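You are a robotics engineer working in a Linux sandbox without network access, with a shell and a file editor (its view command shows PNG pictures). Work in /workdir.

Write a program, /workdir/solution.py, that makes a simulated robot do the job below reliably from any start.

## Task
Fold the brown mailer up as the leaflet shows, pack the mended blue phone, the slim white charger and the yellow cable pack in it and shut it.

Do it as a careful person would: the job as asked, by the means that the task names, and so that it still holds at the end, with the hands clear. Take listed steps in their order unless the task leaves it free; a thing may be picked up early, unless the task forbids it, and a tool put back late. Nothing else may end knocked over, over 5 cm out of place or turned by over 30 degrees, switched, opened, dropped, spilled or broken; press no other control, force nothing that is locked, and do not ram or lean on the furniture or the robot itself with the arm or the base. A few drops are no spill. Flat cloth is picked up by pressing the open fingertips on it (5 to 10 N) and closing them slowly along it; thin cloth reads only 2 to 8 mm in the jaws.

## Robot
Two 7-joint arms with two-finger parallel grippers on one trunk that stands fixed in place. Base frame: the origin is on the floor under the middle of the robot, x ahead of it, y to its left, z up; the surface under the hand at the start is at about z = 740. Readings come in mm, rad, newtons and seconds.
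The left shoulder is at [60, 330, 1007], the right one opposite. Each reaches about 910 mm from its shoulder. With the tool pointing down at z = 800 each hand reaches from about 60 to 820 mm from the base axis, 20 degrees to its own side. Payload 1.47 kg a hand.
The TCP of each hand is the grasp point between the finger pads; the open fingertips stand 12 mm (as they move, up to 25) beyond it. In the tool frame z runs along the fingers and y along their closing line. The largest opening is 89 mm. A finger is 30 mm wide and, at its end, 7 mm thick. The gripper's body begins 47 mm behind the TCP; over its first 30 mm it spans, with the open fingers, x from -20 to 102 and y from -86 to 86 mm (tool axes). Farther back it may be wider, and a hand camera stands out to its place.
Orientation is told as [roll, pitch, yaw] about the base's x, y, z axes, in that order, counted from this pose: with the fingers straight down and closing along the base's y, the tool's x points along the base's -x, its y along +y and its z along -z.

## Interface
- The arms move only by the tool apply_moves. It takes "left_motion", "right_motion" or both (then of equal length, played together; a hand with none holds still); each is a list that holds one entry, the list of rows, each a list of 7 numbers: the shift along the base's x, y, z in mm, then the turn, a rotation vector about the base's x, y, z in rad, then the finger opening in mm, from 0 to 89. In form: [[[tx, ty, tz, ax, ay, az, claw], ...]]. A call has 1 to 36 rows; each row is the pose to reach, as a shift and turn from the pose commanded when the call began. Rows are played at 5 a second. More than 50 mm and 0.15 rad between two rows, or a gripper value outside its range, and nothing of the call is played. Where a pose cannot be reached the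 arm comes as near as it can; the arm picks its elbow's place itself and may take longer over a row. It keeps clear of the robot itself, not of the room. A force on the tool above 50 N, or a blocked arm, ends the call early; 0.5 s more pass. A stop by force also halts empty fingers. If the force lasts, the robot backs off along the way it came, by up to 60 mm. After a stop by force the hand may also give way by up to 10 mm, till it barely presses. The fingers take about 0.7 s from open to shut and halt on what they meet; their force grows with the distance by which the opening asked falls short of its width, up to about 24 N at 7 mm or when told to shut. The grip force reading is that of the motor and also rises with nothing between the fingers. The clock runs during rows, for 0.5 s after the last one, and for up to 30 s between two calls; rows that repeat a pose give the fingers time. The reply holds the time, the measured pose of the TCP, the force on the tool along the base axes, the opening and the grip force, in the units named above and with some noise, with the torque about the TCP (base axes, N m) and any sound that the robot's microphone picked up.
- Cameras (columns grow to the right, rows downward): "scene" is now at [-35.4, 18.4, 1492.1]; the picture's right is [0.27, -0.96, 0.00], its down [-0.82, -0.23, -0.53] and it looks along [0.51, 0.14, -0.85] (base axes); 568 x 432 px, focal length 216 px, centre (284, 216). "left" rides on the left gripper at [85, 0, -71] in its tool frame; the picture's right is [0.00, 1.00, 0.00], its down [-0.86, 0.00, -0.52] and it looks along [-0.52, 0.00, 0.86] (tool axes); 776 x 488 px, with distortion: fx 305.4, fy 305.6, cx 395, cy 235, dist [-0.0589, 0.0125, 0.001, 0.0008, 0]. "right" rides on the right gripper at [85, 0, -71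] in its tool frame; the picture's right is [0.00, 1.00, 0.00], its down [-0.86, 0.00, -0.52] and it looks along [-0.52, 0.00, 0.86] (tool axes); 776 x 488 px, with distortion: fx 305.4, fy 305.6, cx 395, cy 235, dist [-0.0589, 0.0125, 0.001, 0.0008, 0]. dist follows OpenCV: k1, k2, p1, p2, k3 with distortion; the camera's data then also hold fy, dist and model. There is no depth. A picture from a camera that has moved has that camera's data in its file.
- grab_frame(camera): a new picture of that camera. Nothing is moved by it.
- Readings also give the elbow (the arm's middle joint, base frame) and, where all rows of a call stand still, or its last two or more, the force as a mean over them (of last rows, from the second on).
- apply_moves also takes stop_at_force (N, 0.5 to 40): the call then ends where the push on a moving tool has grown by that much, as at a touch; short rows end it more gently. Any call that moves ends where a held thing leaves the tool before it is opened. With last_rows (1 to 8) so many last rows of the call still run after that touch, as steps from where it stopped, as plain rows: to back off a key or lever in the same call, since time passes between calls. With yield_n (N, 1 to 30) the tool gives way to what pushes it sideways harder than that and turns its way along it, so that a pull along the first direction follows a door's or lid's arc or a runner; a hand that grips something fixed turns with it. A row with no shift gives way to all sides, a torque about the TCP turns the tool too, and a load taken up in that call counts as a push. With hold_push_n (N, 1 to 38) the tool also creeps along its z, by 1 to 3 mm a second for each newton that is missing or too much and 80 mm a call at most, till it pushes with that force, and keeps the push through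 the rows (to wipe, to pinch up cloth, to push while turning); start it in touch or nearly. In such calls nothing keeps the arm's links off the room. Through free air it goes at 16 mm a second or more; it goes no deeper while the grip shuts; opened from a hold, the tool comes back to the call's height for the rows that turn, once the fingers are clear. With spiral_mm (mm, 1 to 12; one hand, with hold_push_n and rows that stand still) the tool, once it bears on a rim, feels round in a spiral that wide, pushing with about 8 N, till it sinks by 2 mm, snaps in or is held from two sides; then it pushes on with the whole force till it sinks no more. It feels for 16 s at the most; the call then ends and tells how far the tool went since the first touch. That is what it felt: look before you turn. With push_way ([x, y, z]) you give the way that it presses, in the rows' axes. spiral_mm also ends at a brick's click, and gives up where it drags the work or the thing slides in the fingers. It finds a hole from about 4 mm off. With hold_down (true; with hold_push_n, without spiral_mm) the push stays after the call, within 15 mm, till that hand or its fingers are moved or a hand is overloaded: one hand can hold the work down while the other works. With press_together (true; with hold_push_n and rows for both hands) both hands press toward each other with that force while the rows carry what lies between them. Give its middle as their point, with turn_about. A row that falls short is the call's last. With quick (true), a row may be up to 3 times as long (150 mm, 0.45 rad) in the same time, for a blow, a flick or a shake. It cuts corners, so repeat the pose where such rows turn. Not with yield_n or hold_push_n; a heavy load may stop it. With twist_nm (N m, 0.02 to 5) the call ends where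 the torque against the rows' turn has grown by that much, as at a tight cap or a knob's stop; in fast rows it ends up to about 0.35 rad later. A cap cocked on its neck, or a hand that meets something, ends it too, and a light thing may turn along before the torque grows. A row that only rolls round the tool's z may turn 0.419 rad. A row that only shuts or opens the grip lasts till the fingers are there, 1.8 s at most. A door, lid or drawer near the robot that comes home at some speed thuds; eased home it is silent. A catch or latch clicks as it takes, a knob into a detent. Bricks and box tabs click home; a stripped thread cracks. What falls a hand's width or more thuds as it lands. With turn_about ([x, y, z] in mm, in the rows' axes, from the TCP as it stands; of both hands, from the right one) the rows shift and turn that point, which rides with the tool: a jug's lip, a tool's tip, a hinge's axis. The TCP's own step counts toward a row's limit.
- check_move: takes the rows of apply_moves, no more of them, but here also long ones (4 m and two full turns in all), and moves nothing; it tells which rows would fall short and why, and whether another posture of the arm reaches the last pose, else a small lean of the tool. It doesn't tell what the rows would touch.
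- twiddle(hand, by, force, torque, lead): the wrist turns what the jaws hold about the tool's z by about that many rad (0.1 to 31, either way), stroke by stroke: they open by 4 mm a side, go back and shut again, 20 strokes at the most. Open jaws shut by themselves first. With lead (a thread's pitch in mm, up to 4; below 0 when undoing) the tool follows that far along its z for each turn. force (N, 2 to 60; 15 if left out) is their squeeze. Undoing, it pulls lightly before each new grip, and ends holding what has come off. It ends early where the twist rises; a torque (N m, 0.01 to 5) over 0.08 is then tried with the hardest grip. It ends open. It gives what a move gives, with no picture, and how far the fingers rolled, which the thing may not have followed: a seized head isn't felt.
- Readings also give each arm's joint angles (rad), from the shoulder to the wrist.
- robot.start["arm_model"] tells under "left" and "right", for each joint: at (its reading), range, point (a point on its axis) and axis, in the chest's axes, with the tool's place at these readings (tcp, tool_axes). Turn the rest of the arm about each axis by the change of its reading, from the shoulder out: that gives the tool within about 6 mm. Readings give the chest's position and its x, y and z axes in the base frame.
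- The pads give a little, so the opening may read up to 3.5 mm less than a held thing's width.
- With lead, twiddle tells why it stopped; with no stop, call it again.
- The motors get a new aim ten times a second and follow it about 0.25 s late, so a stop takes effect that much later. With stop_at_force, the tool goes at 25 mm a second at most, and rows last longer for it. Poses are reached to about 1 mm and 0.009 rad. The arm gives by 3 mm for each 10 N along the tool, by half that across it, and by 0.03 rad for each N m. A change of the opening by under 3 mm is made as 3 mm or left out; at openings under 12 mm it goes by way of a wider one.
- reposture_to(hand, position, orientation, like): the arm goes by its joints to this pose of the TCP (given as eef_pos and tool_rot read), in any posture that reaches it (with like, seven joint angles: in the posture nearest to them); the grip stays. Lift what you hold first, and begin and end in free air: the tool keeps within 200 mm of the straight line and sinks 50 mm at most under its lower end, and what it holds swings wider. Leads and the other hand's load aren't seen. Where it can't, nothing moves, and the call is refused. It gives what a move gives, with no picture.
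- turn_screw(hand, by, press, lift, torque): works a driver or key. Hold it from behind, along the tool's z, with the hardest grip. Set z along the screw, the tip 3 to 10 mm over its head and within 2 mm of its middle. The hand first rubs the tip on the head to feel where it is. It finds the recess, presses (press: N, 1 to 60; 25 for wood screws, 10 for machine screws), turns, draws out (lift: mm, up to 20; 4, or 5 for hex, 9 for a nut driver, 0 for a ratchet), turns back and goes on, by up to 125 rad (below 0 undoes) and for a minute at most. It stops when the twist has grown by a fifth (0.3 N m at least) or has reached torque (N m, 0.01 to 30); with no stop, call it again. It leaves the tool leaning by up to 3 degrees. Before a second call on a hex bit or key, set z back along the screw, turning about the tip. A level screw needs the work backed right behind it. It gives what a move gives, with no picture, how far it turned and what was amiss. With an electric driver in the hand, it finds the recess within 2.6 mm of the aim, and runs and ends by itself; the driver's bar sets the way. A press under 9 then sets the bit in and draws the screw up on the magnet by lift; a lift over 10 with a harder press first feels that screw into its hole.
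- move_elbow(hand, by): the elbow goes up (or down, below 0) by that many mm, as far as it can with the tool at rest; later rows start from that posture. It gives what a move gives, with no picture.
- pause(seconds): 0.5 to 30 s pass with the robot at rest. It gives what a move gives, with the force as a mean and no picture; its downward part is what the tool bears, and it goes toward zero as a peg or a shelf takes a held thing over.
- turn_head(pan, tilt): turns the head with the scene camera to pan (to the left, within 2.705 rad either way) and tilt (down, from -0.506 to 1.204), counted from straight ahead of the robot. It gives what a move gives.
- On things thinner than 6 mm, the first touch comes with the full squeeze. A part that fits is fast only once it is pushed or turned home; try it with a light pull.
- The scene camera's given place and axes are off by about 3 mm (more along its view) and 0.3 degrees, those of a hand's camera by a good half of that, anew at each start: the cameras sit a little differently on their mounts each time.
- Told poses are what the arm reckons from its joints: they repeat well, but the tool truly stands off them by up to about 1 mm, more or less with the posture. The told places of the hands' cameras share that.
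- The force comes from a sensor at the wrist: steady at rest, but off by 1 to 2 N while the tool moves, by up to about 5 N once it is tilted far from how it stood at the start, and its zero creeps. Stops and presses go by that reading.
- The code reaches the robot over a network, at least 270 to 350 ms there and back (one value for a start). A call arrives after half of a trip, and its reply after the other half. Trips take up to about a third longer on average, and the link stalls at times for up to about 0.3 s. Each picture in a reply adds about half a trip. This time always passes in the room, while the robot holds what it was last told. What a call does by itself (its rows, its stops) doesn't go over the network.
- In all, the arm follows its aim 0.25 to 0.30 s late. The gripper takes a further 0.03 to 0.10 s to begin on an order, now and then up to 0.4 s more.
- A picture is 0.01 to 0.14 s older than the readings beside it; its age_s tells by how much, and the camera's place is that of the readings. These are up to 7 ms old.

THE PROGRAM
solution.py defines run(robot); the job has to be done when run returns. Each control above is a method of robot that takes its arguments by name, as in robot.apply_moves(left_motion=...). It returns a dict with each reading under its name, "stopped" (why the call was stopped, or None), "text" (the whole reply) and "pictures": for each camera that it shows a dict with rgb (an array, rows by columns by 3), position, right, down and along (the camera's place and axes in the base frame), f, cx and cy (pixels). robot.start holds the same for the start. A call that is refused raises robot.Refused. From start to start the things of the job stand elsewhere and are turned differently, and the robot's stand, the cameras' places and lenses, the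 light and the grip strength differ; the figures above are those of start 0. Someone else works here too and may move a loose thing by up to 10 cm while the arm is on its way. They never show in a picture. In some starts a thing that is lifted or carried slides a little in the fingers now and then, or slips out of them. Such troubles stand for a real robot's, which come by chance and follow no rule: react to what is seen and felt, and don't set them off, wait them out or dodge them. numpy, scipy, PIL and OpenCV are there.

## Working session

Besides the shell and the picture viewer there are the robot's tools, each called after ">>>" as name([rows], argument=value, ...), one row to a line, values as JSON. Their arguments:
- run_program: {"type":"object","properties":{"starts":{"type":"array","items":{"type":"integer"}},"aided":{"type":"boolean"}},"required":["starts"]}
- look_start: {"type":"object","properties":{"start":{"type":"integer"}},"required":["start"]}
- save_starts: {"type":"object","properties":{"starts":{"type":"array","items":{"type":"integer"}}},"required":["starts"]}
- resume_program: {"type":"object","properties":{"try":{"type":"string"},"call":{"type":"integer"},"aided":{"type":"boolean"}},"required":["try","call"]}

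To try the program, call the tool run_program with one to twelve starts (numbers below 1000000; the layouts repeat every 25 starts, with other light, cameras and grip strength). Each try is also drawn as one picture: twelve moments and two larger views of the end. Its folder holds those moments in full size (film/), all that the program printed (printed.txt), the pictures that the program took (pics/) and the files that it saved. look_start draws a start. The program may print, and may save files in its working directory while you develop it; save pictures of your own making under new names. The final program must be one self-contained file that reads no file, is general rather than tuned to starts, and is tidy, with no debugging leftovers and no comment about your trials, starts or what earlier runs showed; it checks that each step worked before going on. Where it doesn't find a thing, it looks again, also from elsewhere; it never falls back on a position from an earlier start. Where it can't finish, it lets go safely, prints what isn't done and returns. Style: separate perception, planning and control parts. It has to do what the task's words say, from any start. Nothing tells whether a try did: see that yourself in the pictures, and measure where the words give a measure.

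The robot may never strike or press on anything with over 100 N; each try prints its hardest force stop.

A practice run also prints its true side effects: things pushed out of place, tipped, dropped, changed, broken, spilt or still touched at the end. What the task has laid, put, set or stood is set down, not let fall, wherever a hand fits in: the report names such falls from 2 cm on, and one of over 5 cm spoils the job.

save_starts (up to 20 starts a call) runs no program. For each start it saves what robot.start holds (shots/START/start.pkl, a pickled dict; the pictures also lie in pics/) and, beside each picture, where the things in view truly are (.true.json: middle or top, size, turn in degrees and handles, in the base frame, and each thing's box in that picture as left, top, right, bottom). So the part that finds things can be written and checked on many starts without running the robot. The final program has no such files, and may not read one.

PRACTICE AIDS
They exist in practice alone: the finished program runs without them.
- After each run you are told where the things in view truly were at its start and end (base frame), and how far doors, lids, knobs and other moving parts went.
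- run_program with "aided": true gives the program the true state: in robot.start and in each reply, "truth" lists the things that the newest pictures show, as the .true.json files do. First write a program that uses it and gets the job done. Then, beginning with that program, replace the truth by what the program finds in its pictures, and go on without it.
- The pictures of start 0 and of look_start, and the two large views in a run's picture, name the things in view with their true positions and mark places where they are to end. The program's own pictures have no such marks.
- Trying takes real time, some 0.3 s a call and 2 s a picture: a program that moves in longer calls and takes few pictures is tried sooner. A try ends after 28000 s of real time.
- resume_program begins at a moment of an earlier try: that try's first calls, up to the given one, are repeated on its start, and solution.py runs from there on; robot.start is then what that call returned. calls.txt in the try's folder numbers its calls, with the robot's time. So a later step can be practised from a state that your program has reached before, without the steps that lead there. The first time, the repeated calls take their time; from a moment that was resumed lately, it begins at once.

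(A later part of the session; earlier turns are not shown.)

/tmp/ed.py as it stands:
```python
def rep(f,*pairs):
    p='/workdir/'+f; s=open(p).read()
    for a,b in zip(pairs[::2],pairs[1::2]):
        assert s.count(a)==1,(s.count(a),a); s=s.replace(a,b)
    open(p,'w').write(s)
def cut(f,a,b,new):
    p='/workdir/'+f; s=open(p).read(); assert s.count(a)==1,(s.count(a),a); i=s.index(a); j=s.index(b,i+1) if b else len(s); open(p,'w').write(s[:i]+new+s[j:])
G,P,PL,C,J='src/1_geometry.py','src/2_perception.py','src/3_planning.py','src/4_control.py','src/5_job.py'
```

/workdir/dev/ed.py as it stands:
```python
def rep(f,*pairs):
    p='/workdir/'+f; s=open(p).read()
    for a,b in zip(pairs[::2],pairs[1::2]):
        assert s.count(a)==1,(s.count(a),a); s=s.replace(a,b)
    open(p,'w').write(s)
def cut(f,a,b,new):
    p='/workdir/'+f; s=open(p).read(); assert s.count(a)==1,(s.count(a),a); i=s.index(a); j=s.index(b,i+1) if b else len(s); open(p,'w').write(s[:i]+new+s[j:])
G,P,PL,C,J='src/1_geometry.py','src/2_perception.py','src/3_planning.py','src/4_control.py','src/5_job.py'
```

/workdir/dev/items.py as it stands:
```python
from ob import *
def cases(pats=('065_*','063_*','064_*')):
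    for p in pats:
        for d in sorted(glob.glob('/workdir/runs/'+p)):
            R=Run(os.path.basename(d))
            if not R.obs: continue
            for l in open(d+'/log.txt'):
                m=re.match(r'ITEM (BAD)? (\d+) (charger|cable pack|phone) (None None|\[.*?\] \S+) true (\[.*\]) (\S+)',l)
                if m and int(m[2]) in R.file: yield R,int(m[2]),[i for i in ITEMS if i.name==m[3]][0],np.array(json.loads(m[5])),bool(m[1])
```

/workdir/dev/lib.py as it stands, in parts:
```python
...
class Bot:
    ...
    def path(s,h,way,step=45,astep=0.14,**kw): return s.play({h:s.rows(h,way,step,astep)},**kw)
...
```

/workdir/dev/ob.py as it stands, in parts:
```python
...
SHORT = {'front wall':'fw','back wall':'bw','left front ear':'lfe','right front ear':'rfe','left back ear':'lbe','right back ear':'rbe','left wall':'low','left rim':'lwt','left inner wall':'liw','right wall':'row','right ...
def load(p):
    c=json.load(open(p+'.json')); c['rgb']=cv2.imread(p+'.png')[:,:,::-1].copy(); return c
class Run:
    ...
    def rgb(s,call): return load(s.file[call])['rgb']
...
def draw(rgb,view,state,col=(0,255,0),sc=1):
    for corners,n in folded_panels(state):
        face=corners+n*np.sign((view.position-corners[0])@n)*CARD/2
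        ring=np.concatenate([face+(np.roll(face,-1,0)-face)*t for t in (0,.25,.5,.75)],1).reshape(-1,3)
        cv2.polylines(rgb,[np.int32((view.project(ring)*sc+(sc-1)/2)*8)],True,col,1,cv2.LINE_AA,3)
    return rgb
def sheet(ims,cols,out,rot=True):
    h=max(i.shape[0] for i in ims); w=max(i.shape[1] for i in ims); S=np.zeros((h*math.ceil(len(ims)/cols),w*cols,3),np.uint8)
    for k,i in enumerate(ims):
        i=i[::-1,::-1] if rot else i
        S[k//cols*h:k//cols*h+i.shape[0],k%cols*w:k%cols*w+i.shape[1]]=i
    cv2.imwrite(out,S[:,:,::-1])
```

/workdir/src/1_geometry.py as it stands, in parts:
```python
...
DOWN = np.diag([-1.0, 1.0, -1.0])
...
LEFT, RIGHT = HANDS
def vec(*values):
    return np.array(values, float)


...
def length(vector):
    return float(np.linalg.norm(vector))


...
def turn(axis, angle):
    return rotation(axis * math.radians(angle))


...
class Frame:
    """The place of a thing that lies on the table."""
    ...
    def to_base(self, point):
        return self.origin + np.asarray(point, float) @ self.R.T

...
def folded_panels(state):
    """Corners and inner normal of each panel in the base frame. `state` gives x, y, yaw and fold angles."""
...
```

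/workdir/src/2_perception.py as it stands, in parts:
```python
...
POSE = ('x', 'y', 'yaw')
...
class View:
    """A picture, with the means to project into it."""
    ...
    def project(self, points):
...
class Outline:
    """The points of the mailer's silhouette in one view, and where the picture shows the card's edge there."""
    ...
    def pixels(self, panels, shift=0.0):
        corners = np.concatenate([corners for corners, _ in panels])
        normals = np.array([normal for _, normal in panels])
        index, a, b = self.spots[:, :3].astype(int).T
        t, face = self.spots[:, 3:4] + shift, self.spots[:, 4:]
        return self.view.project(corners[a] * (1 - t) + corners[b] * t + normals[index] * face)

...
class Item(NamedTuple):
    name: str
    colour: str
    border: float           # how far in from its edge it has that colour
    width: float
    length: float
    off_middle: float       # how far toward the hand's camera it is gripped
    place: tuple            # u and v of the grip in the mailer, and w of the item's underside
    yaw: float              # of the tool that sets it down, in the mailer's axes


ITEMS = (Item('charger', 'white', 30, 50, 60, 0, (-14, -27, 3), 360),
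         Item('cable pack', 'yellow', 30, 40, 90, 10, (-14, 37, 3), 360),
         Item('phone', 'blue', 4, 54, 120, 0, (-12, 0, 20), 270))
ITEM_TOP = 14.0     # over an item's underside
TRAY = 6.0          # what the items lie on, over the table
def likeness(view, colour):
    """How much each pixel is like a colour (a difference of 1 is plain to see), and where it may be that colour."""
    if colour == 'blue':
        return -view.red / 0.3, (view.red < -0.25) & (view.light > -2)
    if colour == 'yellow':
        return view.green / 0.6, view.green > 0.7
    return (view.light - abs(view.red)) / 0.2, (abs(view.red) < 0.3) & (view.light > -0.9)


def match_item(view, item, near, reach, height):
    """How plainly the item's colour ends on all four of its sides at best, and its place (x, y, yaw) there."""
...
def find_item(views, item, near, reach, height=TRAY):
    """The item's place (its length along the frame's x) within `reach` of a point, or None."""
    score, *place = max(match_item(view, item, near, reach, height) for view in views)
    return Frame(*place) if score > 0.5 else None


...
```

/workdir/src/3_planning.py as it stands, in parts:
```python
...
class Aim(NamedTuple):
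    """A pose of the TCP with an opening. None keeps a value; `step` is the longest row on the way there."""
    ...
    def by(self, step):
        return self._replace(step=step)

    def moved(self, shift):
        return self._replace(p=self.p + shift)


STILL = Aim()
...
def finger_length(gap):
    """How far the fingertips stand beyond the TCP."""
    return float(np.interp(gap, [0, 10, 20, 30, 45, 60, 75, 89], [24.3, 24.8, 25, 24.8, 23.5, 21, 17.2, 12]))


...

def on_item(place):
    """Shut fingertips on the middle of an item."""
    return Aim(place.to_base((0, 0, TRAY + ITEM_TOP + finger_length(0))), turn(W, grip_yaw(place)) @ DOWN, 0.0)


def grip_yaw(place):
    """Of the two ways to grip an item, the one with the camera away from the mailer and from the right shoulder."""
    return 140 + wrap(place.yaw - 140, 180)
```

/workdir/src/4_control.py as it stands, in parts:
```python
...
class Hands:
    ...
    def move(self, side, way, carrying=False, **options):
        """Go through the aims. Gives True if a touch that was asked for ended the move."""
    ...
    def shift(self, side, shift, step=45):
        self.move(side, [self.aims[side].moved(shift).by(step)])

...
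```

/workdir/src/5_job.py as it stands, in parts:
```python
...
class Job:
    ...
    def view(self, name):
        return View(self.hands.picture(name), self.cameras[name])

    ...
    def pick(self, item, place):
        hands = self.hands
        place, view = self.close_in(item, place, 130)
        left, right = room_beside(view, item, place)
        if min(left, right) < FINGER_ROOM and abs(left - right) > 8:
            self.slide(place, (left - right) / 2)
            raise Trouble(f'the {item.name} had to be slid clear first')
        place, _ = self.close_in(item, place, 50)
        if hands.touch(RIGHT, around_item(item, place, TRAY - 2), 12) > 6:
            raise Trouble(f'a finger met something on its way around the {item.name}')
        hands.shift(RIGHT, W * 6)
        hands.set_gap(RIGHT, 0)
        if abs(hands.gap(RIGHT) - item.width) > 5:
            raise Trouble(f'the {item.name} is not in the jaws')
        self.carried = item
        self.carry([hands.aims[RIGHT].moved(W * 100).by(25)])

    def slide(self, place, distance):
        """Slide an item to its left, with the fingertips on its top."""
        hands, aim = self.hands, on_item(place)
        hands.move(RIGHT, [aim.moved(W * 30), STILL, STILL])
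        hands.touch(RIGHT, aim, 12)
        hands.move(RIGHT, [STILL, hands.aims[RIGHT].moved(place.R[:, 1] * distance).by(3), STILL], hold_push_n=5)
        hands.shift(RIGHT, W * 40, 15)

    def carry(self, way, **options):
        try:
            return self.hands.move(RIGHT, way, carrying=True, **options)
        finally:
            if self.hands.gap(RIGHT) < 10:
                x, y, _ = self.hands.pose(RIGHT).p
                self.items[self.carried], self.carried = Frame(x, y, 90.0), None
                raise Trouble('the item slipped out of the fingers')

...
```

View /tmp/s.png

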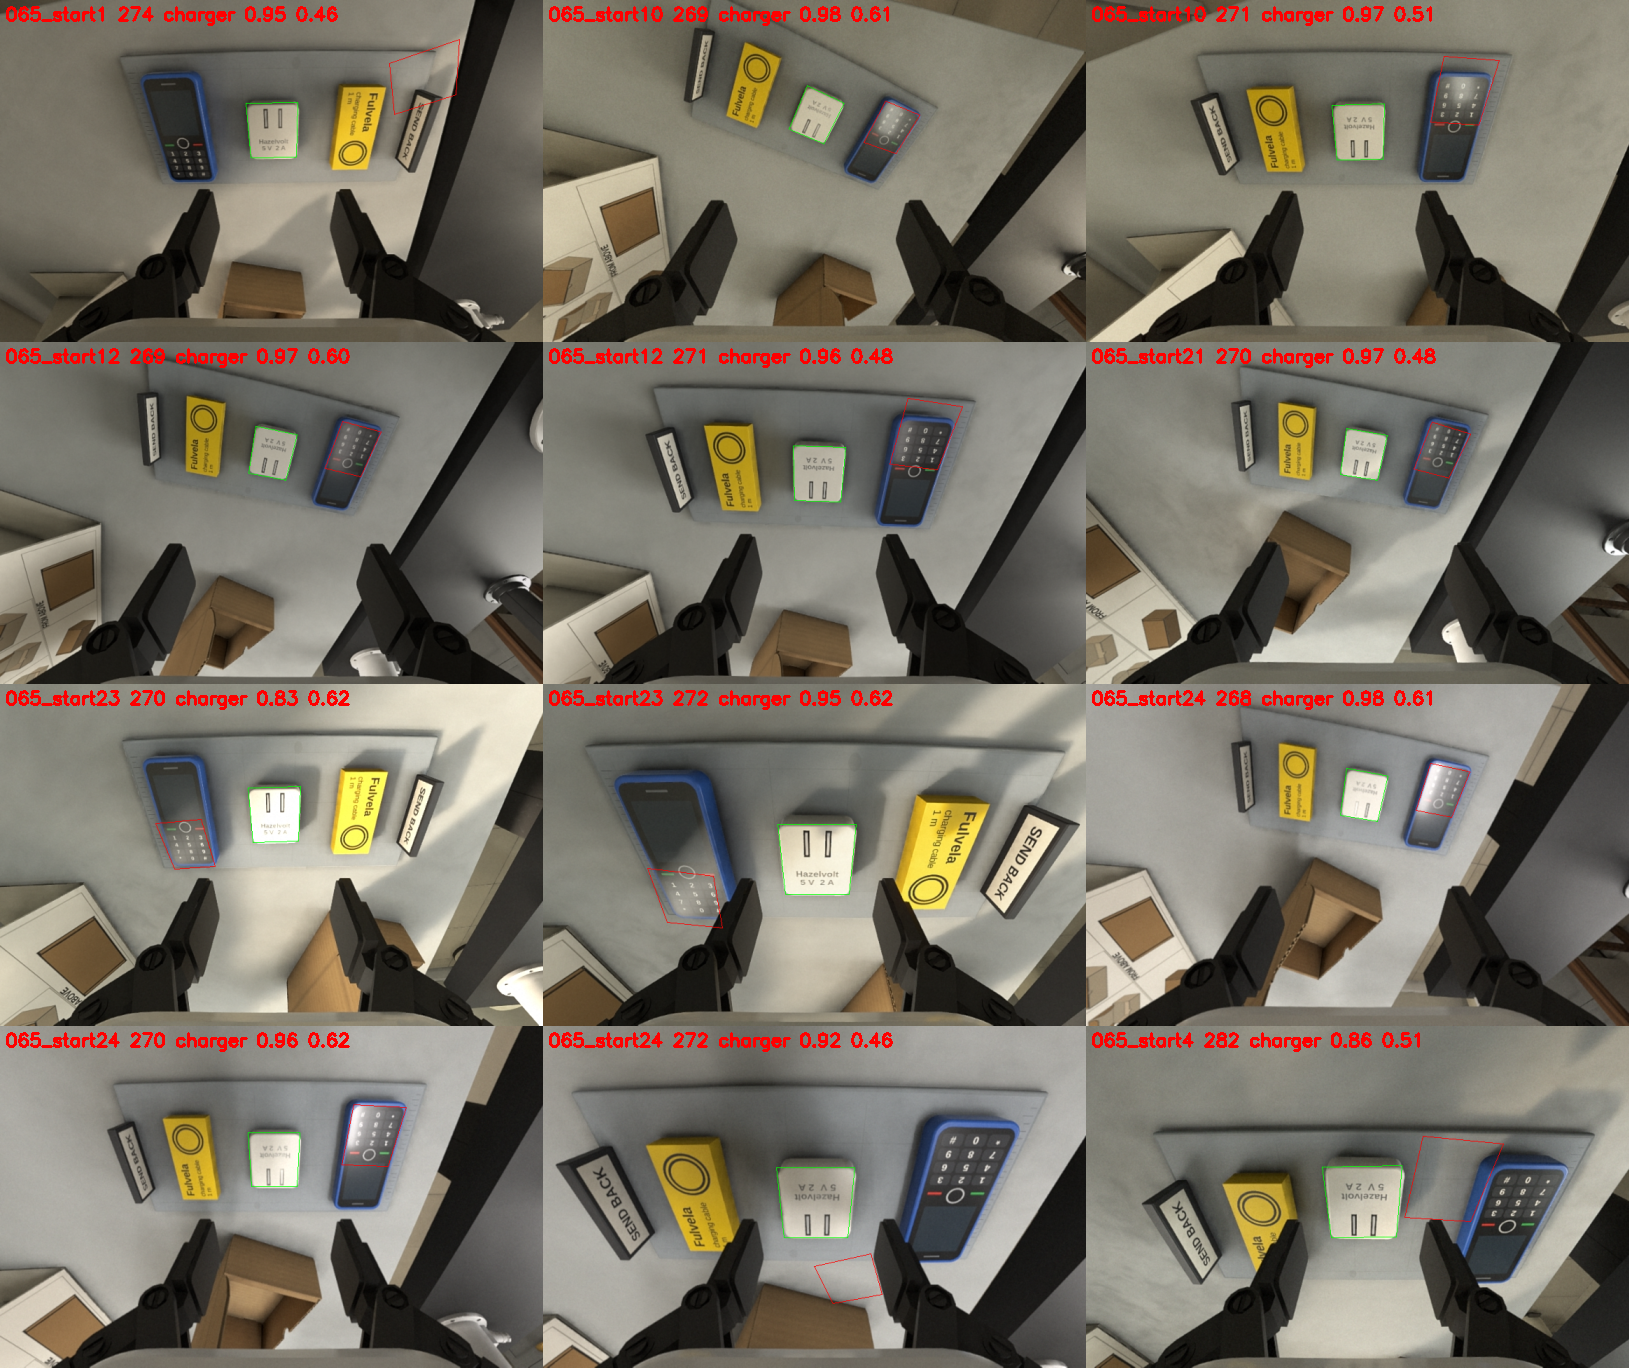

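```bash
cd /workdir && cat > /tmp/e.py <<'E'
from ed import *
rep(P,"(view.light - abs(view.red)) / 0.2","(view.light - np.maximum(view.red, 0)) / 0.2",
"    border: float           # how far in from its edge it has that colour\n","    plain: float            # how plainly its outline must show\n",
"'white', 30,","'white', 0.62,","'yellow', 30,","'yellow', 0.4,","'blue', 4,","'blue', 0.4,",
"if score > 0.5 else None","if score > item.plain else None")
E
./py /tmp/e.py; ./py dev/it_eval.py '065_*' '064_*' '063_*'
cat > /tmp/a.py <<'E'
from items import *
import time
for R,c,it,t,bad in cases(('065_*',)):
    if c>20: continue
    o=R.obs[0]['true']; near=Frame(o['x'],o['y'],o['yaw']).to_base((60,-380,0))
    cs=sorted(R.file)[:5]
    vs=[View(load(R.d+'/pics/000_scene'),R.cams['scene']),R.view(cs[1])]
    t0=time.time(); out=[match_item(v,it,near,280,TRAY) for v in vs]
    print(R.name,it.name,*['%.2f %3.0f |'%(s[0],length(vec(*s[1:3])-t[:2])) for s in out],'%.1f'%(time.time()-t0))
E
./py /tmp/a.py
```

```text
charger 0 [82. 86. 86. 87. 88. 88. 89. 89. 89. 89.] err [2. 2.] false [49. 49. 50. 50. 51. 52. 53. 55.]
charger 1 [88. 92. 95. 95. 96. 97. 97. 97. 98. 99.] err [6. 2.] false [3. 3. 4. 4. 4. 5. 5. 5.]
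cable pack 0 [80. 81. 83. 84. 85. 85. 86. 86. 87. 87.] err [2. 2.] false [0. 0. 0. 0. 0. 0. 0. 3.]
cable pack 1 [77. 81. 82. 84. 84. 85. 86. 86. 87. 87.] err [6. 2.] false [0. 0. 0. 0. 0. 0. 0. 0.]
phone 0 [62. 71. 72. 72. 75. 76. 78. 79. 79. 79.] err [2. 2.] false [0. 0. 0. 0. 0. 0. 0. 0.]
phone 1 [77. 80. 80. 81. 82. 83. 86. 88. 89. 89.] err [2. 2.] false [0. 0. 0. 0. 0. 0. 0. 0.]
time 0.33925962448120117
065_start1 charger 0.88   1 | 0.95   1 | 1.3
065_start1 cable pack 0.79   3 | 0.89   0 | 1.2
065_start1 phone 0.39   1 | 0.84   1 | 1.2
065_start10 charger 0.80   8 | 0.95   3 | 1.0
065_start10 cable pack 0.50   3 | 0.09   9 | 1.1
065_start10 phone 0.27   2 | 0.86   1 | 1.2
065_start11 charger 0.91   6 | 0.86   4 | 1.2
065_start11 cable pack 0.62  13 | 0.90   1 | 1.1
065_start11 phone 0.59   9 | 0.88   1 | 1.5
065_start12 charger 0.86   3 | 0.93   1 | 1.1
065_start12 cable pack 0.63   8 | 0.85   1 | 1.1
065_start12 phone 0.54   5 | 0.67   2 | 1.3
065_start14 charger 0.86   5 | 0.84   2 | 1.0
065_start14 cable pack 0.49   6 | 0.85   1 | 1.1
065_start14 phone 0.50   5 | 0.70   1 | 1.2
065_start21 charger 0.91   1 | 0.88   3 | 1.0
065_start21 cable pack 0.44   6 | 0.88   3 | 1.2
065_start21 phone 0.55   4 | 0.42   3 | 1.2
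065_start23 charger 0.95   4 | 0.88   3 | 1.1
065_start23 cable pack 0.40   3 | 0.79   2 | 1.1
065_start23 phone 0.32   5 | 0.12  93 | 1.2
065_start24 charger 0.88   5 | 0.81   1 | 1.0
065_start24 cable pack 0.39   5 | 0.87   2 | 1.2
065_start24 phone 0.52   5 | 0.85   2 | 1.3
065_start4 charger 0.84   8 | 0.90   2 | 1.0
065_start4 cable pack 0.41   8 | 0.89   1 | 1.1
065_start4 phone 0.16  21 | 0.13  85 | 1.5
065_start5 charger 0.93   1 | 0.96   3 | 1.0
065_start5 cable pack 0.59   7 | 0.86   3 | 1.1
065_start5 phone 0.48   3 | 0.82   2 | 1.5
065_start8 charger 0.86   8 | 0.47  25 | 1.1
065_start8 cable pack 0.75   1 | 0.13  41 | 1.2
065_start8 phone 0.31   4 | 0.61   1 | 1.4
065_start9 charger 0.87   3 | 0.95   2 | 1.2
065_start9 cable pack 0.60   2 | 0.89   2 | 1.3
065_start9 phone 0.41   2 | 0.46   4 | 1.6
```

```bash
cd /workdir && cat > /tmp/e.py <<'E'
from ed import *
cut(PL,"def on_item(","def grip_yaw(",'''def beside_item(item, place, side):
    """Shut fingers that lean over an item, with an edge of their tips just past its top edge on one side."""
    outward = side * place.R[:, 1]
    R = turn(np.cross(outward, W), 20) @ turn(W, grip_yaw(place)) @ DOWN
    edge = place.to_base((0, side * (item.width / 2 + 4), TRAY + ITEM_TOP - 3))
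    return Aim(edge - R @ vec(0, -7 * np.sign(outward @ R[:, 1]), finger_length(0)), R, 0.0)


''')
rep(J,"self.slide(place, (left - right) / 2)","self.slide(item, place, (left - right) / 2)")
cut(J,"    def slide(","    def carry(",'''    def slide(self, item, place, distance):
        """Push an item so far to its left, with a fingertip's edge in the gap on the other side."""
        hands, aim = self.hands, beside_item(item, place, -np.sign(distance))
        hands.move(RIGHT, [aim.moved(W * 40), STILL, STILL, aim.moved(W * 10).by(10)])
        hands.move(RIGHT, [aim.by(0.6)], stop_at_force=2)
        push = place.R[:, 1] * (distance + 3 * np.sign(distance))
        hands.move(RIGHT, [hands.aims[RIGHT].moved(W * 0.5 + push).by(3)], stop_at_force=12)
        hands.shift(RIGHT, W * 40 - push / 5, 15)

''')
E
./py /tmp/e.py; sed -n 274,278p runs/065_start9/calls.txt; ./mk "RESCUE=False; STOP_AT='fold the right wing'; RESUME=['/workdir/runs/065_start9/state_275.pkl']"
```

```text
274 725.2 s apply_moves
275 727.1 s apply_moves
276 728.2 s apply_moves
277 729.7 s reposture_to
278 731.1 s apply_moves
```

>>> resume_program(try="065_start9", call=275, aided=true)

```text
start 9: the program ran to its end; ended at 892 s after 83 calls; force stops 0; side effects: none; picture: runs/066_start9/film.png
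truly, at the start (base frame, mm): brown mailer middle [477.0, 114.0, 741.0], turned -106.0 degrees; mended blue phone middle [345.0, -210.0, 754.0], turned 0.0 degrees; brown mailer inside top [480.0, 113.0, 743.0], turned -106.0 degrees; slim white charger middle [440.0, -210.0, 754.0], turned 0.0 degrees; yellow cable pack middle [525.0, -210.0, 754.0], turned -90.0 degrees; brown mailer left back ear middle [601.0, 211.0, 741.0], turned to 0.0 degrees (shut 90.0, open 0.0); brown mailer left wall top middle [524.0, 279.0, 741.0], turned to 0.0 degrees (shut 90.0, open 0.0); brown mailer left outer wall middle [514.0, 245.0, 741.0], turned to 0.0 degrees (shut 90.0, open 0.0); brown mailer left lid wing middle [689.0, 174.0, 741.0], turned to 0.0 degrees (shut 90.0, open 0.0); brown mailer left inner wall middle [534.0, 313.0, 741.0], turned to 0.0 degrees (shut 90.0, open 0.0); brown mailer back wall middle [567.0, 88.0, 741.0], turned to -0.0 degrees (shut 90.0, open 0.0); brown mailer lid middle [656.0, 63.0, 741.0], turned to -0.0 degrees (shut 90.0, open 0.0); brown mailer left front ear middle [423.0, 262.0, 741.0], turned to -0.0 degrees (shut 90.0, open 0.0); mailer leaflet middle [879.0, 186.0, 873.0], turned -84.0 degrees; small job board middle [445.0, -210.0, 759.0], turned -90.0 degrees; brown mailer tuck flap middle [741.0, 38.0, 741.0], turned to -0.0 degrees (shut 90.0, open 0.0)
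truly, at the end (base frame, mm): brown mailer middle [483.0, 174.0, 741.0], turned -114.0 degrees; mended blue phone middle [472.0, 180.0, 768.0], turned 156.0 degrees; brown mailer inside top [486.0, 172.0, 743.0], turned -114.0 degrees; slim white charger middle [456.0, 156.0, 751.0], turned -115.0 degrees; yellow cable pack middle [492.0, 210.0, 751.0], turned 155.0 degrees; brown mailer right lid wing middle [495.0, 41.0, 867.0], turned to 1.0 degrees (shut 90.0, open 0.0); brown mailer right wall top middle [442.0, 83.0, 807.0], turned to 81.6 degrees (shut 90.0, open 0.0); brown mailer right front ear middle [410.0, 97.0, 773.0], turned to 89.5 degrees (shut 90.0, open 0.0); brown mailer right outer wall middle [440.0, 80.0, 774.0], turned to 89.6 degrees (shut 90.0, open 0.0); brown mailer right inner wall middle [443.0, 86.0, 775.0], turned to 97.7 degrees (shut 90.0, open 0.0); brown mailer right back ear middle [473.0, 68.0, 773.0], turned to 89.5 degrees (shut 90.0, open 0.0); brown mailer left lid wing middle [590.0, 253.0, 867.0], turned to 0.8 degrees (shut 90.0, open 0.0); brown mailer tuck flap middle [547.0, 145.0, 955.0], turned to 0.0 degrees (shut 90.0, open 0.0); brown mailer lid middle [543.0, 147.0, 866.0], turned to -1.5 degrees (shut 90.0, open 0.0); brown mailer front wall middle [426.0, 199.0, 774.0], turned to 89.0 degrees (shut 90.0, open 0.0); brown mailer left wall top middle [524.0, 265.0, 807.0], turned to 83.2 degrees (shut 90.0, open 0.0)
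truly, parts that move: brown mailer left back ear turns from 90 (shut) to 0 (open) degrees: 0 at the start, -28 to 153.5 on the way, 89.5 at the end; brown mailer left wall top turns from 90 (shut) to 0 (open) degrees: 0 at the start, -0.1 to 99.6 on the way, 83.2 at the end; brown mailer left outer wall turns from 90 (shut) to 0 (open) degrees: 0 at the start, 0 to 90.4 on the way, 89.6 at the end; brown mailer left lid wing turns from 90 (shut) to 0 (open) degrees: 0 at the start, 0 to 4.2 on the way, 0.8 at the end; brown mailer left inner wall turns from 90 (shut) to 0 (open) degrees: 0 at the start, -0.9 to 108.4 on the way, 96.2 at the end; brown mailer back wall turns from 90 (shut) to 0 (open) degrees: -0 at the start, -0 to 148.1 on the way, 88.8 at the end; brown mailer lid turns from 90 (shut) to 0 (open) degrees: -0 at the start, -1.9 to 13.7 on the way, -1.5 at the end; brown mailer left front ear turns from 90 (shut) to 0 (open) degrees: -0 at the start, -27.8 to 154.7 on the way, 89.5 at the end
Could not pack the charger: the charger had to be slid clear first
```

```bash
cd /workdir && head -36 runs/066_start9/log.txt | cut -c1-150; grep -c BAD runs/066_start9/log.txt; echo; for r in runs/065_start*; do echo $(basename $r) $(grep '^OBS' $r/log.txt | sed 's/^OBS \(BAD\)\? *[0-9]* err \[.*\] share //' | awk '{printf "%s%s%s ", $1, ($2 ~ /lid/ && NR<26 ? "" : "/" $2), ""}' | sed 's/0\.//g'); done
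```

```text
== pack the charger (call 275)
#276 728s locate<pack<logged r 122,-367,250 F 0,-0,1 g66 lwt=83 low=90 lfe=90 liw=96 lbe=90 fw=89 @480,175,-24.0 
#277 729s reposture<locate<pack r 122,-367,193 F 1,-0,1 g66 rwt=82 q[ 0.3 -0.2  0.   2.3  0.   1.   1.7]
#278 731s locate<pack<logged r 122,-367,200 F 0,-0,0 g89  
ITEM  279 charger [-0.5  1.4] -1 true [468.0, -222.0, 754.0] 0
#280 733s close_in<pick<pack r 152,-366,133 F 0,-0,0 g66 rbe=90 
ITEM  281 charger [-0.5  1.4] 0 true [468.0, -222.0, 754.0] 0
ROOM 281 charger [6.0, 50.0]
#282 736s slide<pick<pack r 183,-351,29 F 0,-0,1 g0  
#283 740s slide<pick<pack r 184,-351,21 F 0,-0,1 g0  
#284 743s slide<pick<pack r 162,-362,22 F 0,-0,1 g0  
#285 744s slide<pick<pack r 166,-360,61 F -0,0,1 g0  
TROUBLE pack the charger the charger had to be slid clear first
#286 746s withdraw<back_off r 148,-369,118 F 0,-0,1 g0  
#287 748s withdraw<back_off r 147,-369,248 F 0,-0,1 g0  
== pack the charger (call 287)
#288 749s locate<pack<logged r 147,-369,247 F 0,-0,1 g0  
#289 750s reposture<locate<pack r 153,-366,188 F 0,-0,0 g0  q[ 0.3 -0.1 -0.   2.2  0.   1.   1.7]
#290 752s locate<pack<logged r 152,-366,200 F 0,-0,1 g89  
ITEM  291 charger [-0.5  1.8] 0 true [446.0, -223.0, 754.0] 0
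#292 754s close_in<pick<pack r 132,-377,133 F 0,-0,1 g66  
ITEM  293 charger [-0.4 -0.2] 0 true [446.0, -223.0, 754.0] 0
ROOM 293 charger [31.0, 42.0]
#294 756s close_in<pick<pack r 133,-378,53 F 0,-0,0 g66  
ITEM  295 charger [-0.5  1.8] 0 true [446.0, -223.0, 754.0] 0
#296 762s touch<pick<pack r 132,-376,6 F 0,-0,1 g66  
#297 763s pick<pack<logged r 132,-376,12 F 0,-0,1 g66  
#298 765s set_gap<pick<pack r 132,-376,9 F 0,-0,0 g50  
#299 766s carry<pick<pack r 132,-377,109 F 0,0,0 g50  
OBS  300 err [-0.2 -0.3 -0.4] share 0.94 lid=1(1)
#301 772s carry<put<pack r -50,-281,105 F 0,-0,0 g50 rfe=90 row=90 riw=98 
#302 775s carry<put<pack r -50,-280,105 F 0,-0,0 g50  
#303 777s carry<put<pack r -34,-180,97 F -0,-0,0 g50 bw=89 
OBS  304 err [-0.5 -0.5 -0.6] share 0.92 lid=1(1)
#305 780s carry<put<pack r -16,-27,81 F 1,-0,0 g50  
#306 786s carry<set_down<put r -14,-27,11 F 0,-0,1 g50  
1

065_start1 95/bw=0(-0) 96 95/bw=0(-0) 76/bw=46(46) 87/bw=45(46) 86 82/bw=45(46) 92/bw=87(87) 90 79 84 84/fw=-0(0) 74 72/fw=-0(0) 65/fw=46(49) 75/fw=46(49) 79 75/fw=47(49) 74/fw=85(88) 82 85 76 74 75 75 75/lid=0(1) 86/lid=-0(1) 72/lid=-1(1) 98/lid=-1(1) 99/lid=-1(1) 89/lid=-1(1) 87/lid=-1(1) 81/lid=-1(1) 79/lid=-1(1) 78/lid=-1(1) 78/lid=1(1) 94/lid=1(1) 95/lid=1(1) 93/lid=1(1) 91/lid=1(1) 95/lid=1(1) 89/lid=1(1) 87/lid=-2(-2) 89/lid=-2(-2) 87/lid=-1(-2) 94/rlw=84(94) 93/lid=-1(-1) 86/lid=-1(-1) 95/lid=-1(-1) 90/llw=86(95) 88/tf=-3(0) 93/lid=-1(-1) 90/tf=-2(0) 79/tf=61(49) 93/lid=0(1) 88/lid=96(92)
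065_start10 96/bw=0(-0) 95 95/bw=0(-0) 85/bw=47(46) 91/bw=46(46) 90 91/bw=46(46) 81/bw=88(87) 80 90 82 81/fw=-1(0) 70 67/fw=-1(0) 64/fw=48(49) 81/fw=48(49) 77 77/fw=48(49) 68/fw=86(88) 69 77 83 83 74 85 84/lid=0(1) 89/row=0(0) 76/row=90(90) 97/lid=0(1) 97/lid=0(1) 85/lid=0(1) 86/lid=0(1) 78/lid=0(1) 79/lid=0(1) 80/low=0(1) 78/low=90(90) 88/lid=2(1) 89/lid=2(1) 87/lid=2(1) 91/lid=2(1) 86/lid=2(1) 87/lid=2(1) 1.00/lid=-2(-2) 97/lid=-2(-2) 1.02/lid=-1(-2) 75/rlw=91(93) 86/lid=-0(-1) 91/lid=-0(-1) 88/lid=-0(-1) 90/llw=86(94) 84/tf=-2(1) 90/lid=0(-1) 78/tf=19(0) 90/tf=58(49) 83/lid=1(1) 86/lid=91(92)
065_start11 96/bw=0(-0) 96 96/bw=0(-0) 75/bw=46(46) 85/bw=46(46) 84 85/bw=46(46) 89/bw=87(87) 87 84 80 80/fw=0(0) 72 70/fw=0(0) 65/fw=46(50) 78/fw=47(49) 77 75/fw=47(49) 70/fw=85(88) 78 89 81 79 77 83 84/lid=-0(1) 82/lid=0(2) 71/lid=-0(1) 91/lid=-1(1) 83/lid=-1(1) 71/lid=-1(1) 73/lid=-1(1) 70/lid=-1(1) 73/lid=-1(1) 66/lid=-1(1) 65/lid=1(1) 88/lid=1(1) 88/lid=1(1) 91/lid=1(1) 90/lid=1(1) 88/lid=1(1) 87/lid=1(1) 90/lid=-1(-2) 91/lid=-1(-2) 95/lid=-1(-2) 82/rlw=85(94) 81/lid=-1(-1) 78/lid=-1(-1) 80/lid=-1(-1) 78/llw=88(95) 77/tf=-1(0) 78/lid=-1(-1) 80/tf=-1(0) 72/tf=63(49) 71/lid=0(1) 82/lid=82(92) 82/lid=94(92) 79/lid=92(92) 76/lid=82(92) 80/lid=94(92)
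065_start12 96/bw=0(-0) 96 96/bw=0(-0) 78/bw=46(46) 84/bw=46(46) 84 84/bw=46(46) 82/bw=87(87) 85 79 83 82/fw=-0(0) 70 68/fw=-1(0) 65/fw=46(49) 80/fw=46(49) 79 78/fw=46(49) 72/fw=85(88) 72 83 67 70 71 78 76/lid=-0(1) 81/lid=-0(1) 70/lid=-2(1) 93/lid=-1(1) 94/lid=-1(1) 83/lid=-1(1) 83/lid=-1(1) 78/lid=-1(1) 78/lid=-1(1) 77/low=0(1) 76/low=90(90) 86/lid=1(1) 87/lid=1(1) 86/lid=1(1) 89/lid=1(1) 83/lid=1(1) 85/lid=1(1) 81/lid=-2(-2) 84/lid=-2(-2) 82/lid=-2(-2) 73/rlw=91(95) 81/lid=-1(-1) 83/lid=-1(-1) 80/lid=-1(-1) 77/llw=85(95) 75/tf=-2(0) 77/lid=-1(-1) 82/tf=-2(0) 74/tf=63(49) 81/lid=1(1) 85/lid=91(92)
065_start14 94/bw=0(-0) 89 94/bw=0(-0) 75/bw=47(46) 83/bw=46(46) 83 80/bw=46(46) 66/bw=88(88) 67 85 69 72/fw=-1(0) 64 63/fw=-1(0) 56/fw=47(49) 71/fw=47(49) 70 69/fw=47(49) 64/fw=85(88) 70 80 80 75 72 69 69/lid=-0(1) 84/lid=1(1) 72/lid=-0(1) 89/lid=-1(1) 91/lid=-1(1) 72/lid=-1(1) 73/lid=-1(1) 66/lid=-0(1) 69/lid=-0(1) 72/low=0(1) 66/low=90(90) 90/lid=1(1) 92/lid=1(1) 92/lid=1(1) 92/lid=1(1) 93/lid=1(1) 91/lid=1(1) 89/lid=-1(-1) 89/lid=-1(-1) 87/lid=-1(-1) 83/rlw=86(92) 80/lid=-1(-1) 86/lid=-1(-1) 88/lid=-1(-1) 82/llw=81(96) 79/tf=-4(0) 81/lid=-2(-1) 83/tf=-4(0) 70/tf=59(49) 81/lid=1(1) 96/lid=100(92)
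065_start21 92/bw=0(-0) 92 87/bw=0(-0) 68/bw=46(46) 73/bw=46(46) 72 72/bw=46(46) 69/bw=87(87) 65 94 77 77/fw=0(0) 67 67/fw=0(0) 65/fw=47(50) 70/fw=47(50) 71 74/fw=47(50) 64/fw=85(88) 68 78 85 79 72 79 80/lid=-1(1) 79/lid=-0(1) 72/lid=-0(1) 84/lid=-1(1) 85/lid=-1(1) 72/lid=-1(1) 71/lid=-1(1) 68/lid=-1(1) 72/lid=-1(1) 72/lid=-1(1) 63/lid=1(1) 82/lid=1(1) 84/lid=1(1) 83/lid=1(1) 86/lid=1(1) 83/lid=1(1) 84/lid=1(1) 91/lid=-2(-2) 96/lid=-2(-2) 94/lid=-1(-2) 85/rlw=81(93) 80/lid=-1(-1) 81/lid=-1(-1) 80/lid=-1(-1) 77/llw=88(95) 75/tf=-1(0) 77/lid=-1(-1) 73/tf=-1(0) 66/tf=66(49) 80/lid=0(1) 75/lid=87(92)
065_start23 94/bw=0(-0) 94 96/bw=0(-0) 80/bw=46(46) 87/bw=46(46) 83 87/bw=46(46) 79/bw=87(87) 77 80 83 77/fw=-1(0) 67 56/fw=-1(0) 56/fw=46(50) 61/fw=47(50) 68 70/fw=47(50) 63/fw=85(88) 73 83 84 79 81 85 83/lid=-2(1) 88/row=0(0) 75/row=90(90) 97/lid=-1(1) 96/lid=-1(1) 70/lid=-1(1) 67/lid=-1(1) 63/lid=-1(1) 69/lid=-1(1) 69/lid=-1(1) 65/lid=1(1) 81/lid=1(1) 81/lid=1(1) 81/lid=1(1) 85/lid=1(1) 87/lid=1(1) 85/lid=1(1) 90/lid=-2(-2) 92/lid=-2(-2) 89/lid=-1(-2) 84/rlw=85(94) 87/lid=-1(-1) 91/lid=-1(-1) 85/lid=-1(-1) 78/llw=86(96) 86/tf=-1(-1) 81/lid=-1(-1) 80/tf=-1(-1) 66/tf=64(49) 76/lid=1(1) 91/lid=91(92)
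065_start24 91/bw=0(-0) 93 93/bw=0(-0) 77/bw=46(46) 85/bw=46(46) 83 84/bw=46(46) 80/bw=87(87) 77 82 78 78/fw=0(0) 68 67/fw=0(0) 64/fw=47(49) 77/fw=47(49) 79 74/fw=47(49) 70/fw=86(88) 73 88 86 79 83 82 81/lid=-0(1) 86/lid=1(2) 76/lid=0(1) 98/lid=-0(1) 96/lid=-0(1) 90/lid=-0(1) 89/lid=-0(1) 78/lid=-0(1) 83/lid=-0(1) 84/lid=-0(1) 76/lid=2(1) 83/lid=2(1) 86/lid=2(1) 82/lid=1(1) 86/lid=2(1) 87/lid=2(1) 90/lid=2(1) 1.05/lid=-1(-2) 1.01/lid=-1(-2) 99/lid=-1(-2) 96/rlw=83(94) 85/lid=-1(-1) 95/lid=-1(-1) 92/lid=-1(-1) 93/llw=88(96) 92/tf=-2(0) 86/lid=-1(-1) 91/tf=-1(0) 79/tf=64(49) 85/lid=1(1) 88/lid=89(92)
065_start4 96/bw=0(-0) 97 97/bw=0(-0) 77/bw=46(46) 83/bw=46(46) 83 83/bw=46(46) 89/bw=88(88) 88 80 84 83/fw=-0(0) 72 62/fw=0(0) 65/fw=46(50) 65/fw=47(50) 72 73/fw=47(50) 70/fw=85(88) 79 84 77 73 75 83 82/lid=-3(1) 92/row=0(0) 73/row=90(90) 95/lid=-1(1) 97/lid=-1(1) 71/lid=-1(1) 83/lid=-1(1) 72/lid=-1(1) 72/lid=-1(1) 78/lid=-1(1) 66/lid=1(1) 83/lid=1(1) 87/lid=1(1) 81/lid=1(1) 86/lid=1(1) 85/lid=1(1) 86/lid=1(1) 89/lid=-2(-2) 89/lid=-2(-2) 88/lid=-1(-2) 84/rlw=83(94) 85/lid=-1(-1) 82/lid=-1(-1) 83/lid=-1(-1) 85/llw=84(95) 81/tf=-1(0) 83/lid=-1(-1) 81/tf=-3(0) 71/tf=62(49) 82/lid=-0(0) 71/lid=86(92)
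065_start5 96/bw=0(-0) 96 96/bw=0(-0) 82/bw=46(47) 87/bw=45(46) 87 87/bw=45(46) 85/bw=88(88) 86 87 82 83/fw=-0(0) 72 67/fw=-0(0) 68/fw=47(49) 72/fw=48(49) 79 78/fw=48(49) 70/fw=86(88) 72 87 83 81 80 83 82/lid=-1(1) 85/lid=1(1) 75/lid=-1(1) 92/lid=-1(1) 92/lid=-1(1) 93/lid=-1(1) 90/lid=-1(1) 85/lid=-1(1) 88/lid=-1(1) 89/lid=-1(1) 85/lid=1(1) 87/lid=1(1) 84/lid=1(1) 92/lid=1(1) 98/lid=1(1) 89/lid=1(1) 95/lid=2(1) 1.06/lid=-1(-2) 1.09/lid=-2(-2) 1.04/lid=-1(-2) 1.04/rlw=84(93) 1.07/lid=-1(-1) 1.09/lid=-1(-1) 1.02/lid=-1(-1) 90/llw=92(95) 97/tf=-2(0) 98/lid=-1(-1) 94/tf=-2(0) 79/tf=61(49) 86/lid=3(1) 91/lid=90(92)
065_start8 96/bw=0(-0) 95 93/bw=0(-0) 83/bw=46(47) 89/bw=46(46) 92 91/bw=46(46) 88/bw=87(87) 88 89 81 80/fw=-1(0) 67 67/fw=-1(0) 62/fw=48(50) 75/fw=48(50) 74 77/fw=48(50) 70/fw=85(88) 73 82 76 74 72 75 75/lid=-2(1) 84/row=0(0) 73/row=90(90) 91/lid=-1(1) 96/lid=-1(1) 83/lid=-0(1) 87/lid=-0(1) 73/lid=-0(1) 79/lid=-0(1) 79/lid=-0(1) 64/lid=2(1) 87/lid=2(1) 88/lid=1(1) 87/lid=2(1) 90/lid=2(1) 89/lid=2(1) 90/lid=2(1) 91/lid=-1(-2) 95/lid=-1(-2) 91/lid=-1(-2) 83/rlw=89(93) 86/lid=-1(-1) 85/lid=-1(-1) 82/lid=-0(-1) 87/llw=90(95) 84/tf=-1(1) 88/lid=-0(-1) 84/tf=-1(1) 68/tf=61(49) 72/lid=2(0) 87/lid=89(92)
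065_start9 95/bw=0(-0) 96 96/bw=0(-0) 79/bw=45(46) 84/bw=45(46) 85 84/bw=45(46) 85/bw=88(88) 89 81 84 82/fw=1(0) 71 61/fw=1(0) 64/fw=47(49) 69/fw=47(49) 77 75/fw=47(49) 67/fw=86(88) 67 83 87 81 84 84 84/lid=-1(1) 85/lid=0(1) 74/lid=-1(1) 94/lid=-1(1) 95/lid=-1(1) 88/lid=-0(1) 87/lid=-0(1) 77/lid=-0(1) 78/lid=-0(1) 78/low=0(0) 80/low=90(90)
```

```bash
cd /workdir && grep BAD runs/066_start9/log.txt; cat > /tmp/a.py <<'E'
from ob import *
ims=[]
for r in ('11','14','4','21'):
    R=Run('065_start'+r)
    os_=[o for o in R.obs if o['true']['lid']>80]
    for o in os_[:1]+[R.obs[-1]]*(r=='11'):
        c=o['pics'][-1]; v=R.view(c); sc=2
        im=cv2.resize(R.rgb(c),None,fx=sc,fy=sc); draw(im,v,o['box'],sc=sc)
        p=np.int32(v.project(Frame(*(o['box'][n] for n in POSE)).to_base([[0,0,30]]))[0]*sc)
        ims.append(im[max(0,p[1]-200):p[1]+200,max(0,p[0]-230):p[0]+230]); print(r,c,{SHORT.get(k,k):round(x) for k,x in o['box'].items()})
print({SHORT.get(k,k):round(x) for k,x in o['true'].items()})
sheet(ims,3,'/tmp/s.png',rot=False)
E
./py /tmp/a.py
```

```text
ITEM BAD 310 charger [ 7.4 -3.4] 2 true [454.0, 157.0, 751.0] 0
11 416 {'floor': 0, 'fw': 90, 'bw': 90, 'lid': 82, 'tf': 90, 'lfe': 90, 'lbe': 90, 'low': 90, 'lwt': 81, 'liw': 98, 'llw': 95, 'rfe': 90, 'rbe': 90, 'row': 90, 'rwt': 83, 'riw': 96, 'rlw': 94, 'x': 480, 'y': 176, 'yaw': -24}
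11 440 {'floor': 0, 'fw': 90, 'bw': 90, 'lid': 94, 'tf': 90, 'lfe': 90, 'lbe': 90, 'low': 90, 'lwt': 81, 'liw': 98, 'llw': 95, 'rfe': 90, 'rbe': 90, 'row': 90, 'rwt': 83, 'riw': 96, 'rlw': 94, 'x': 479, 'y': 175, 'yaw': -24}
14 415 {'floor': 0, 'fw': 90, 'bw': 89, 'lid': 100, 'tf': 90, 'lfe': 90, 'lbe': 90, 'low': 90, 'lwt': 82, 'liw': 97, 'llw': 96, 'rfe': 90, 'rbe': 90, 'row': 90, 'rwt': 82, 'riw': 97, 'rlw': 92, 'x': 481, 'y': 175, 'yaw': -24}
4 423 {'floor': 0, 'fw': 90, 'bw': 90, 'lid': 86, 'tf': 90, 'lfe': 90, 'lbe': 90, 'low': 90, 'lwt': 81, 'liw': 99, 'llw': 95, 'rfe': 90, 'rbe': 90, 'row': 90, 'rwt': 82, 'riw': 97, 'rlw': 94, 'x': 481, 'y': 177, 'yaw': -24}
21 415 {'floor': 0, 'fw': 90, 'bw': 90, 'lid': 87, 'tf': 90, 'lfe': 90, 'lbe': 90, 'low': 90, 'lwt': 82, 'liw': 98, 'llw': 95, 'rfe': 90, 'rbe': 90, 'row': 90, 'rwt': 82, 'riw': 98, 'rlw': 93, 'x': 481, 'y': 173, 'yaw': -24}
{'fw': 89, 'bw': 91, 'lfe': 90, 'rfe': 90, 'lbe': 90, 'rbe': 90, 'low': 90, 'lwt': 82, 'liw': 98, 'row': 90, 'rwt': 82, 'riw': 98, 'lid': 92, 'llw': 95, 'rlw': 93, 'tf': 88, 'x': 483, 'y': 175, 'yaw': -24}
```

View /tmp/s.png

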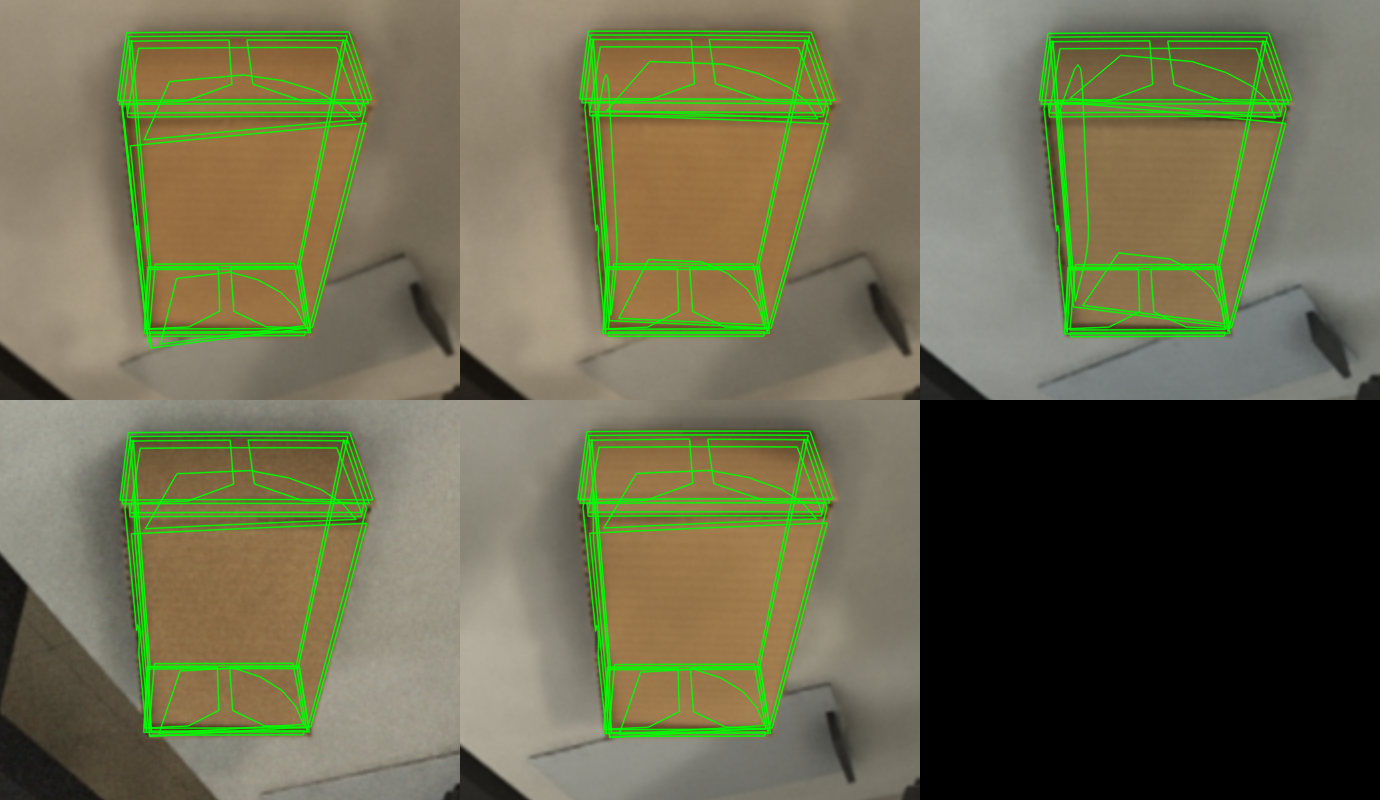

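```bash
cd /workdir && cat > /tmp/a.py <<'E'
from ob import *
L=[]
for d in glob.glob('/workdir/runs/065_*'):
    R=Run(os.path.basename(d)); L+=[(o['share'],R,o) for o in R.obs if o['share']<1]
L.sort(key=lambda x:x[0]); ims=[]
for s,R,o in L[:6]:
    c=o['pics'][-1]; v=R.view(c); im=R.rgb(c)
    ol=Outline(v,o['box'],4); pan=folded_panels(o['box']); px=ol.pixels(pan); m=np.sum((px-ol.targets)*ol.normals,1)
    for p,f,vis,e in zip(px,ol.found,ol.visible,m):
        col=(0,255,0) if f and abs(e)<1.6 else (255,255,0) if f else (255,0,0) if vis else (0,0,255)
        cv2.circle(im,tuple(np.int32(p)),2,col,-1)
    cv2.putText(im,f'{R.name} {c} {s:.2f}',(5,20),0,.6,(255,0,0),2); ims.append(im)
sheet(ims,2,'/tmp/s.png',rot=False)
E
./py /tmp/a.py
```

```text
(no output)
```

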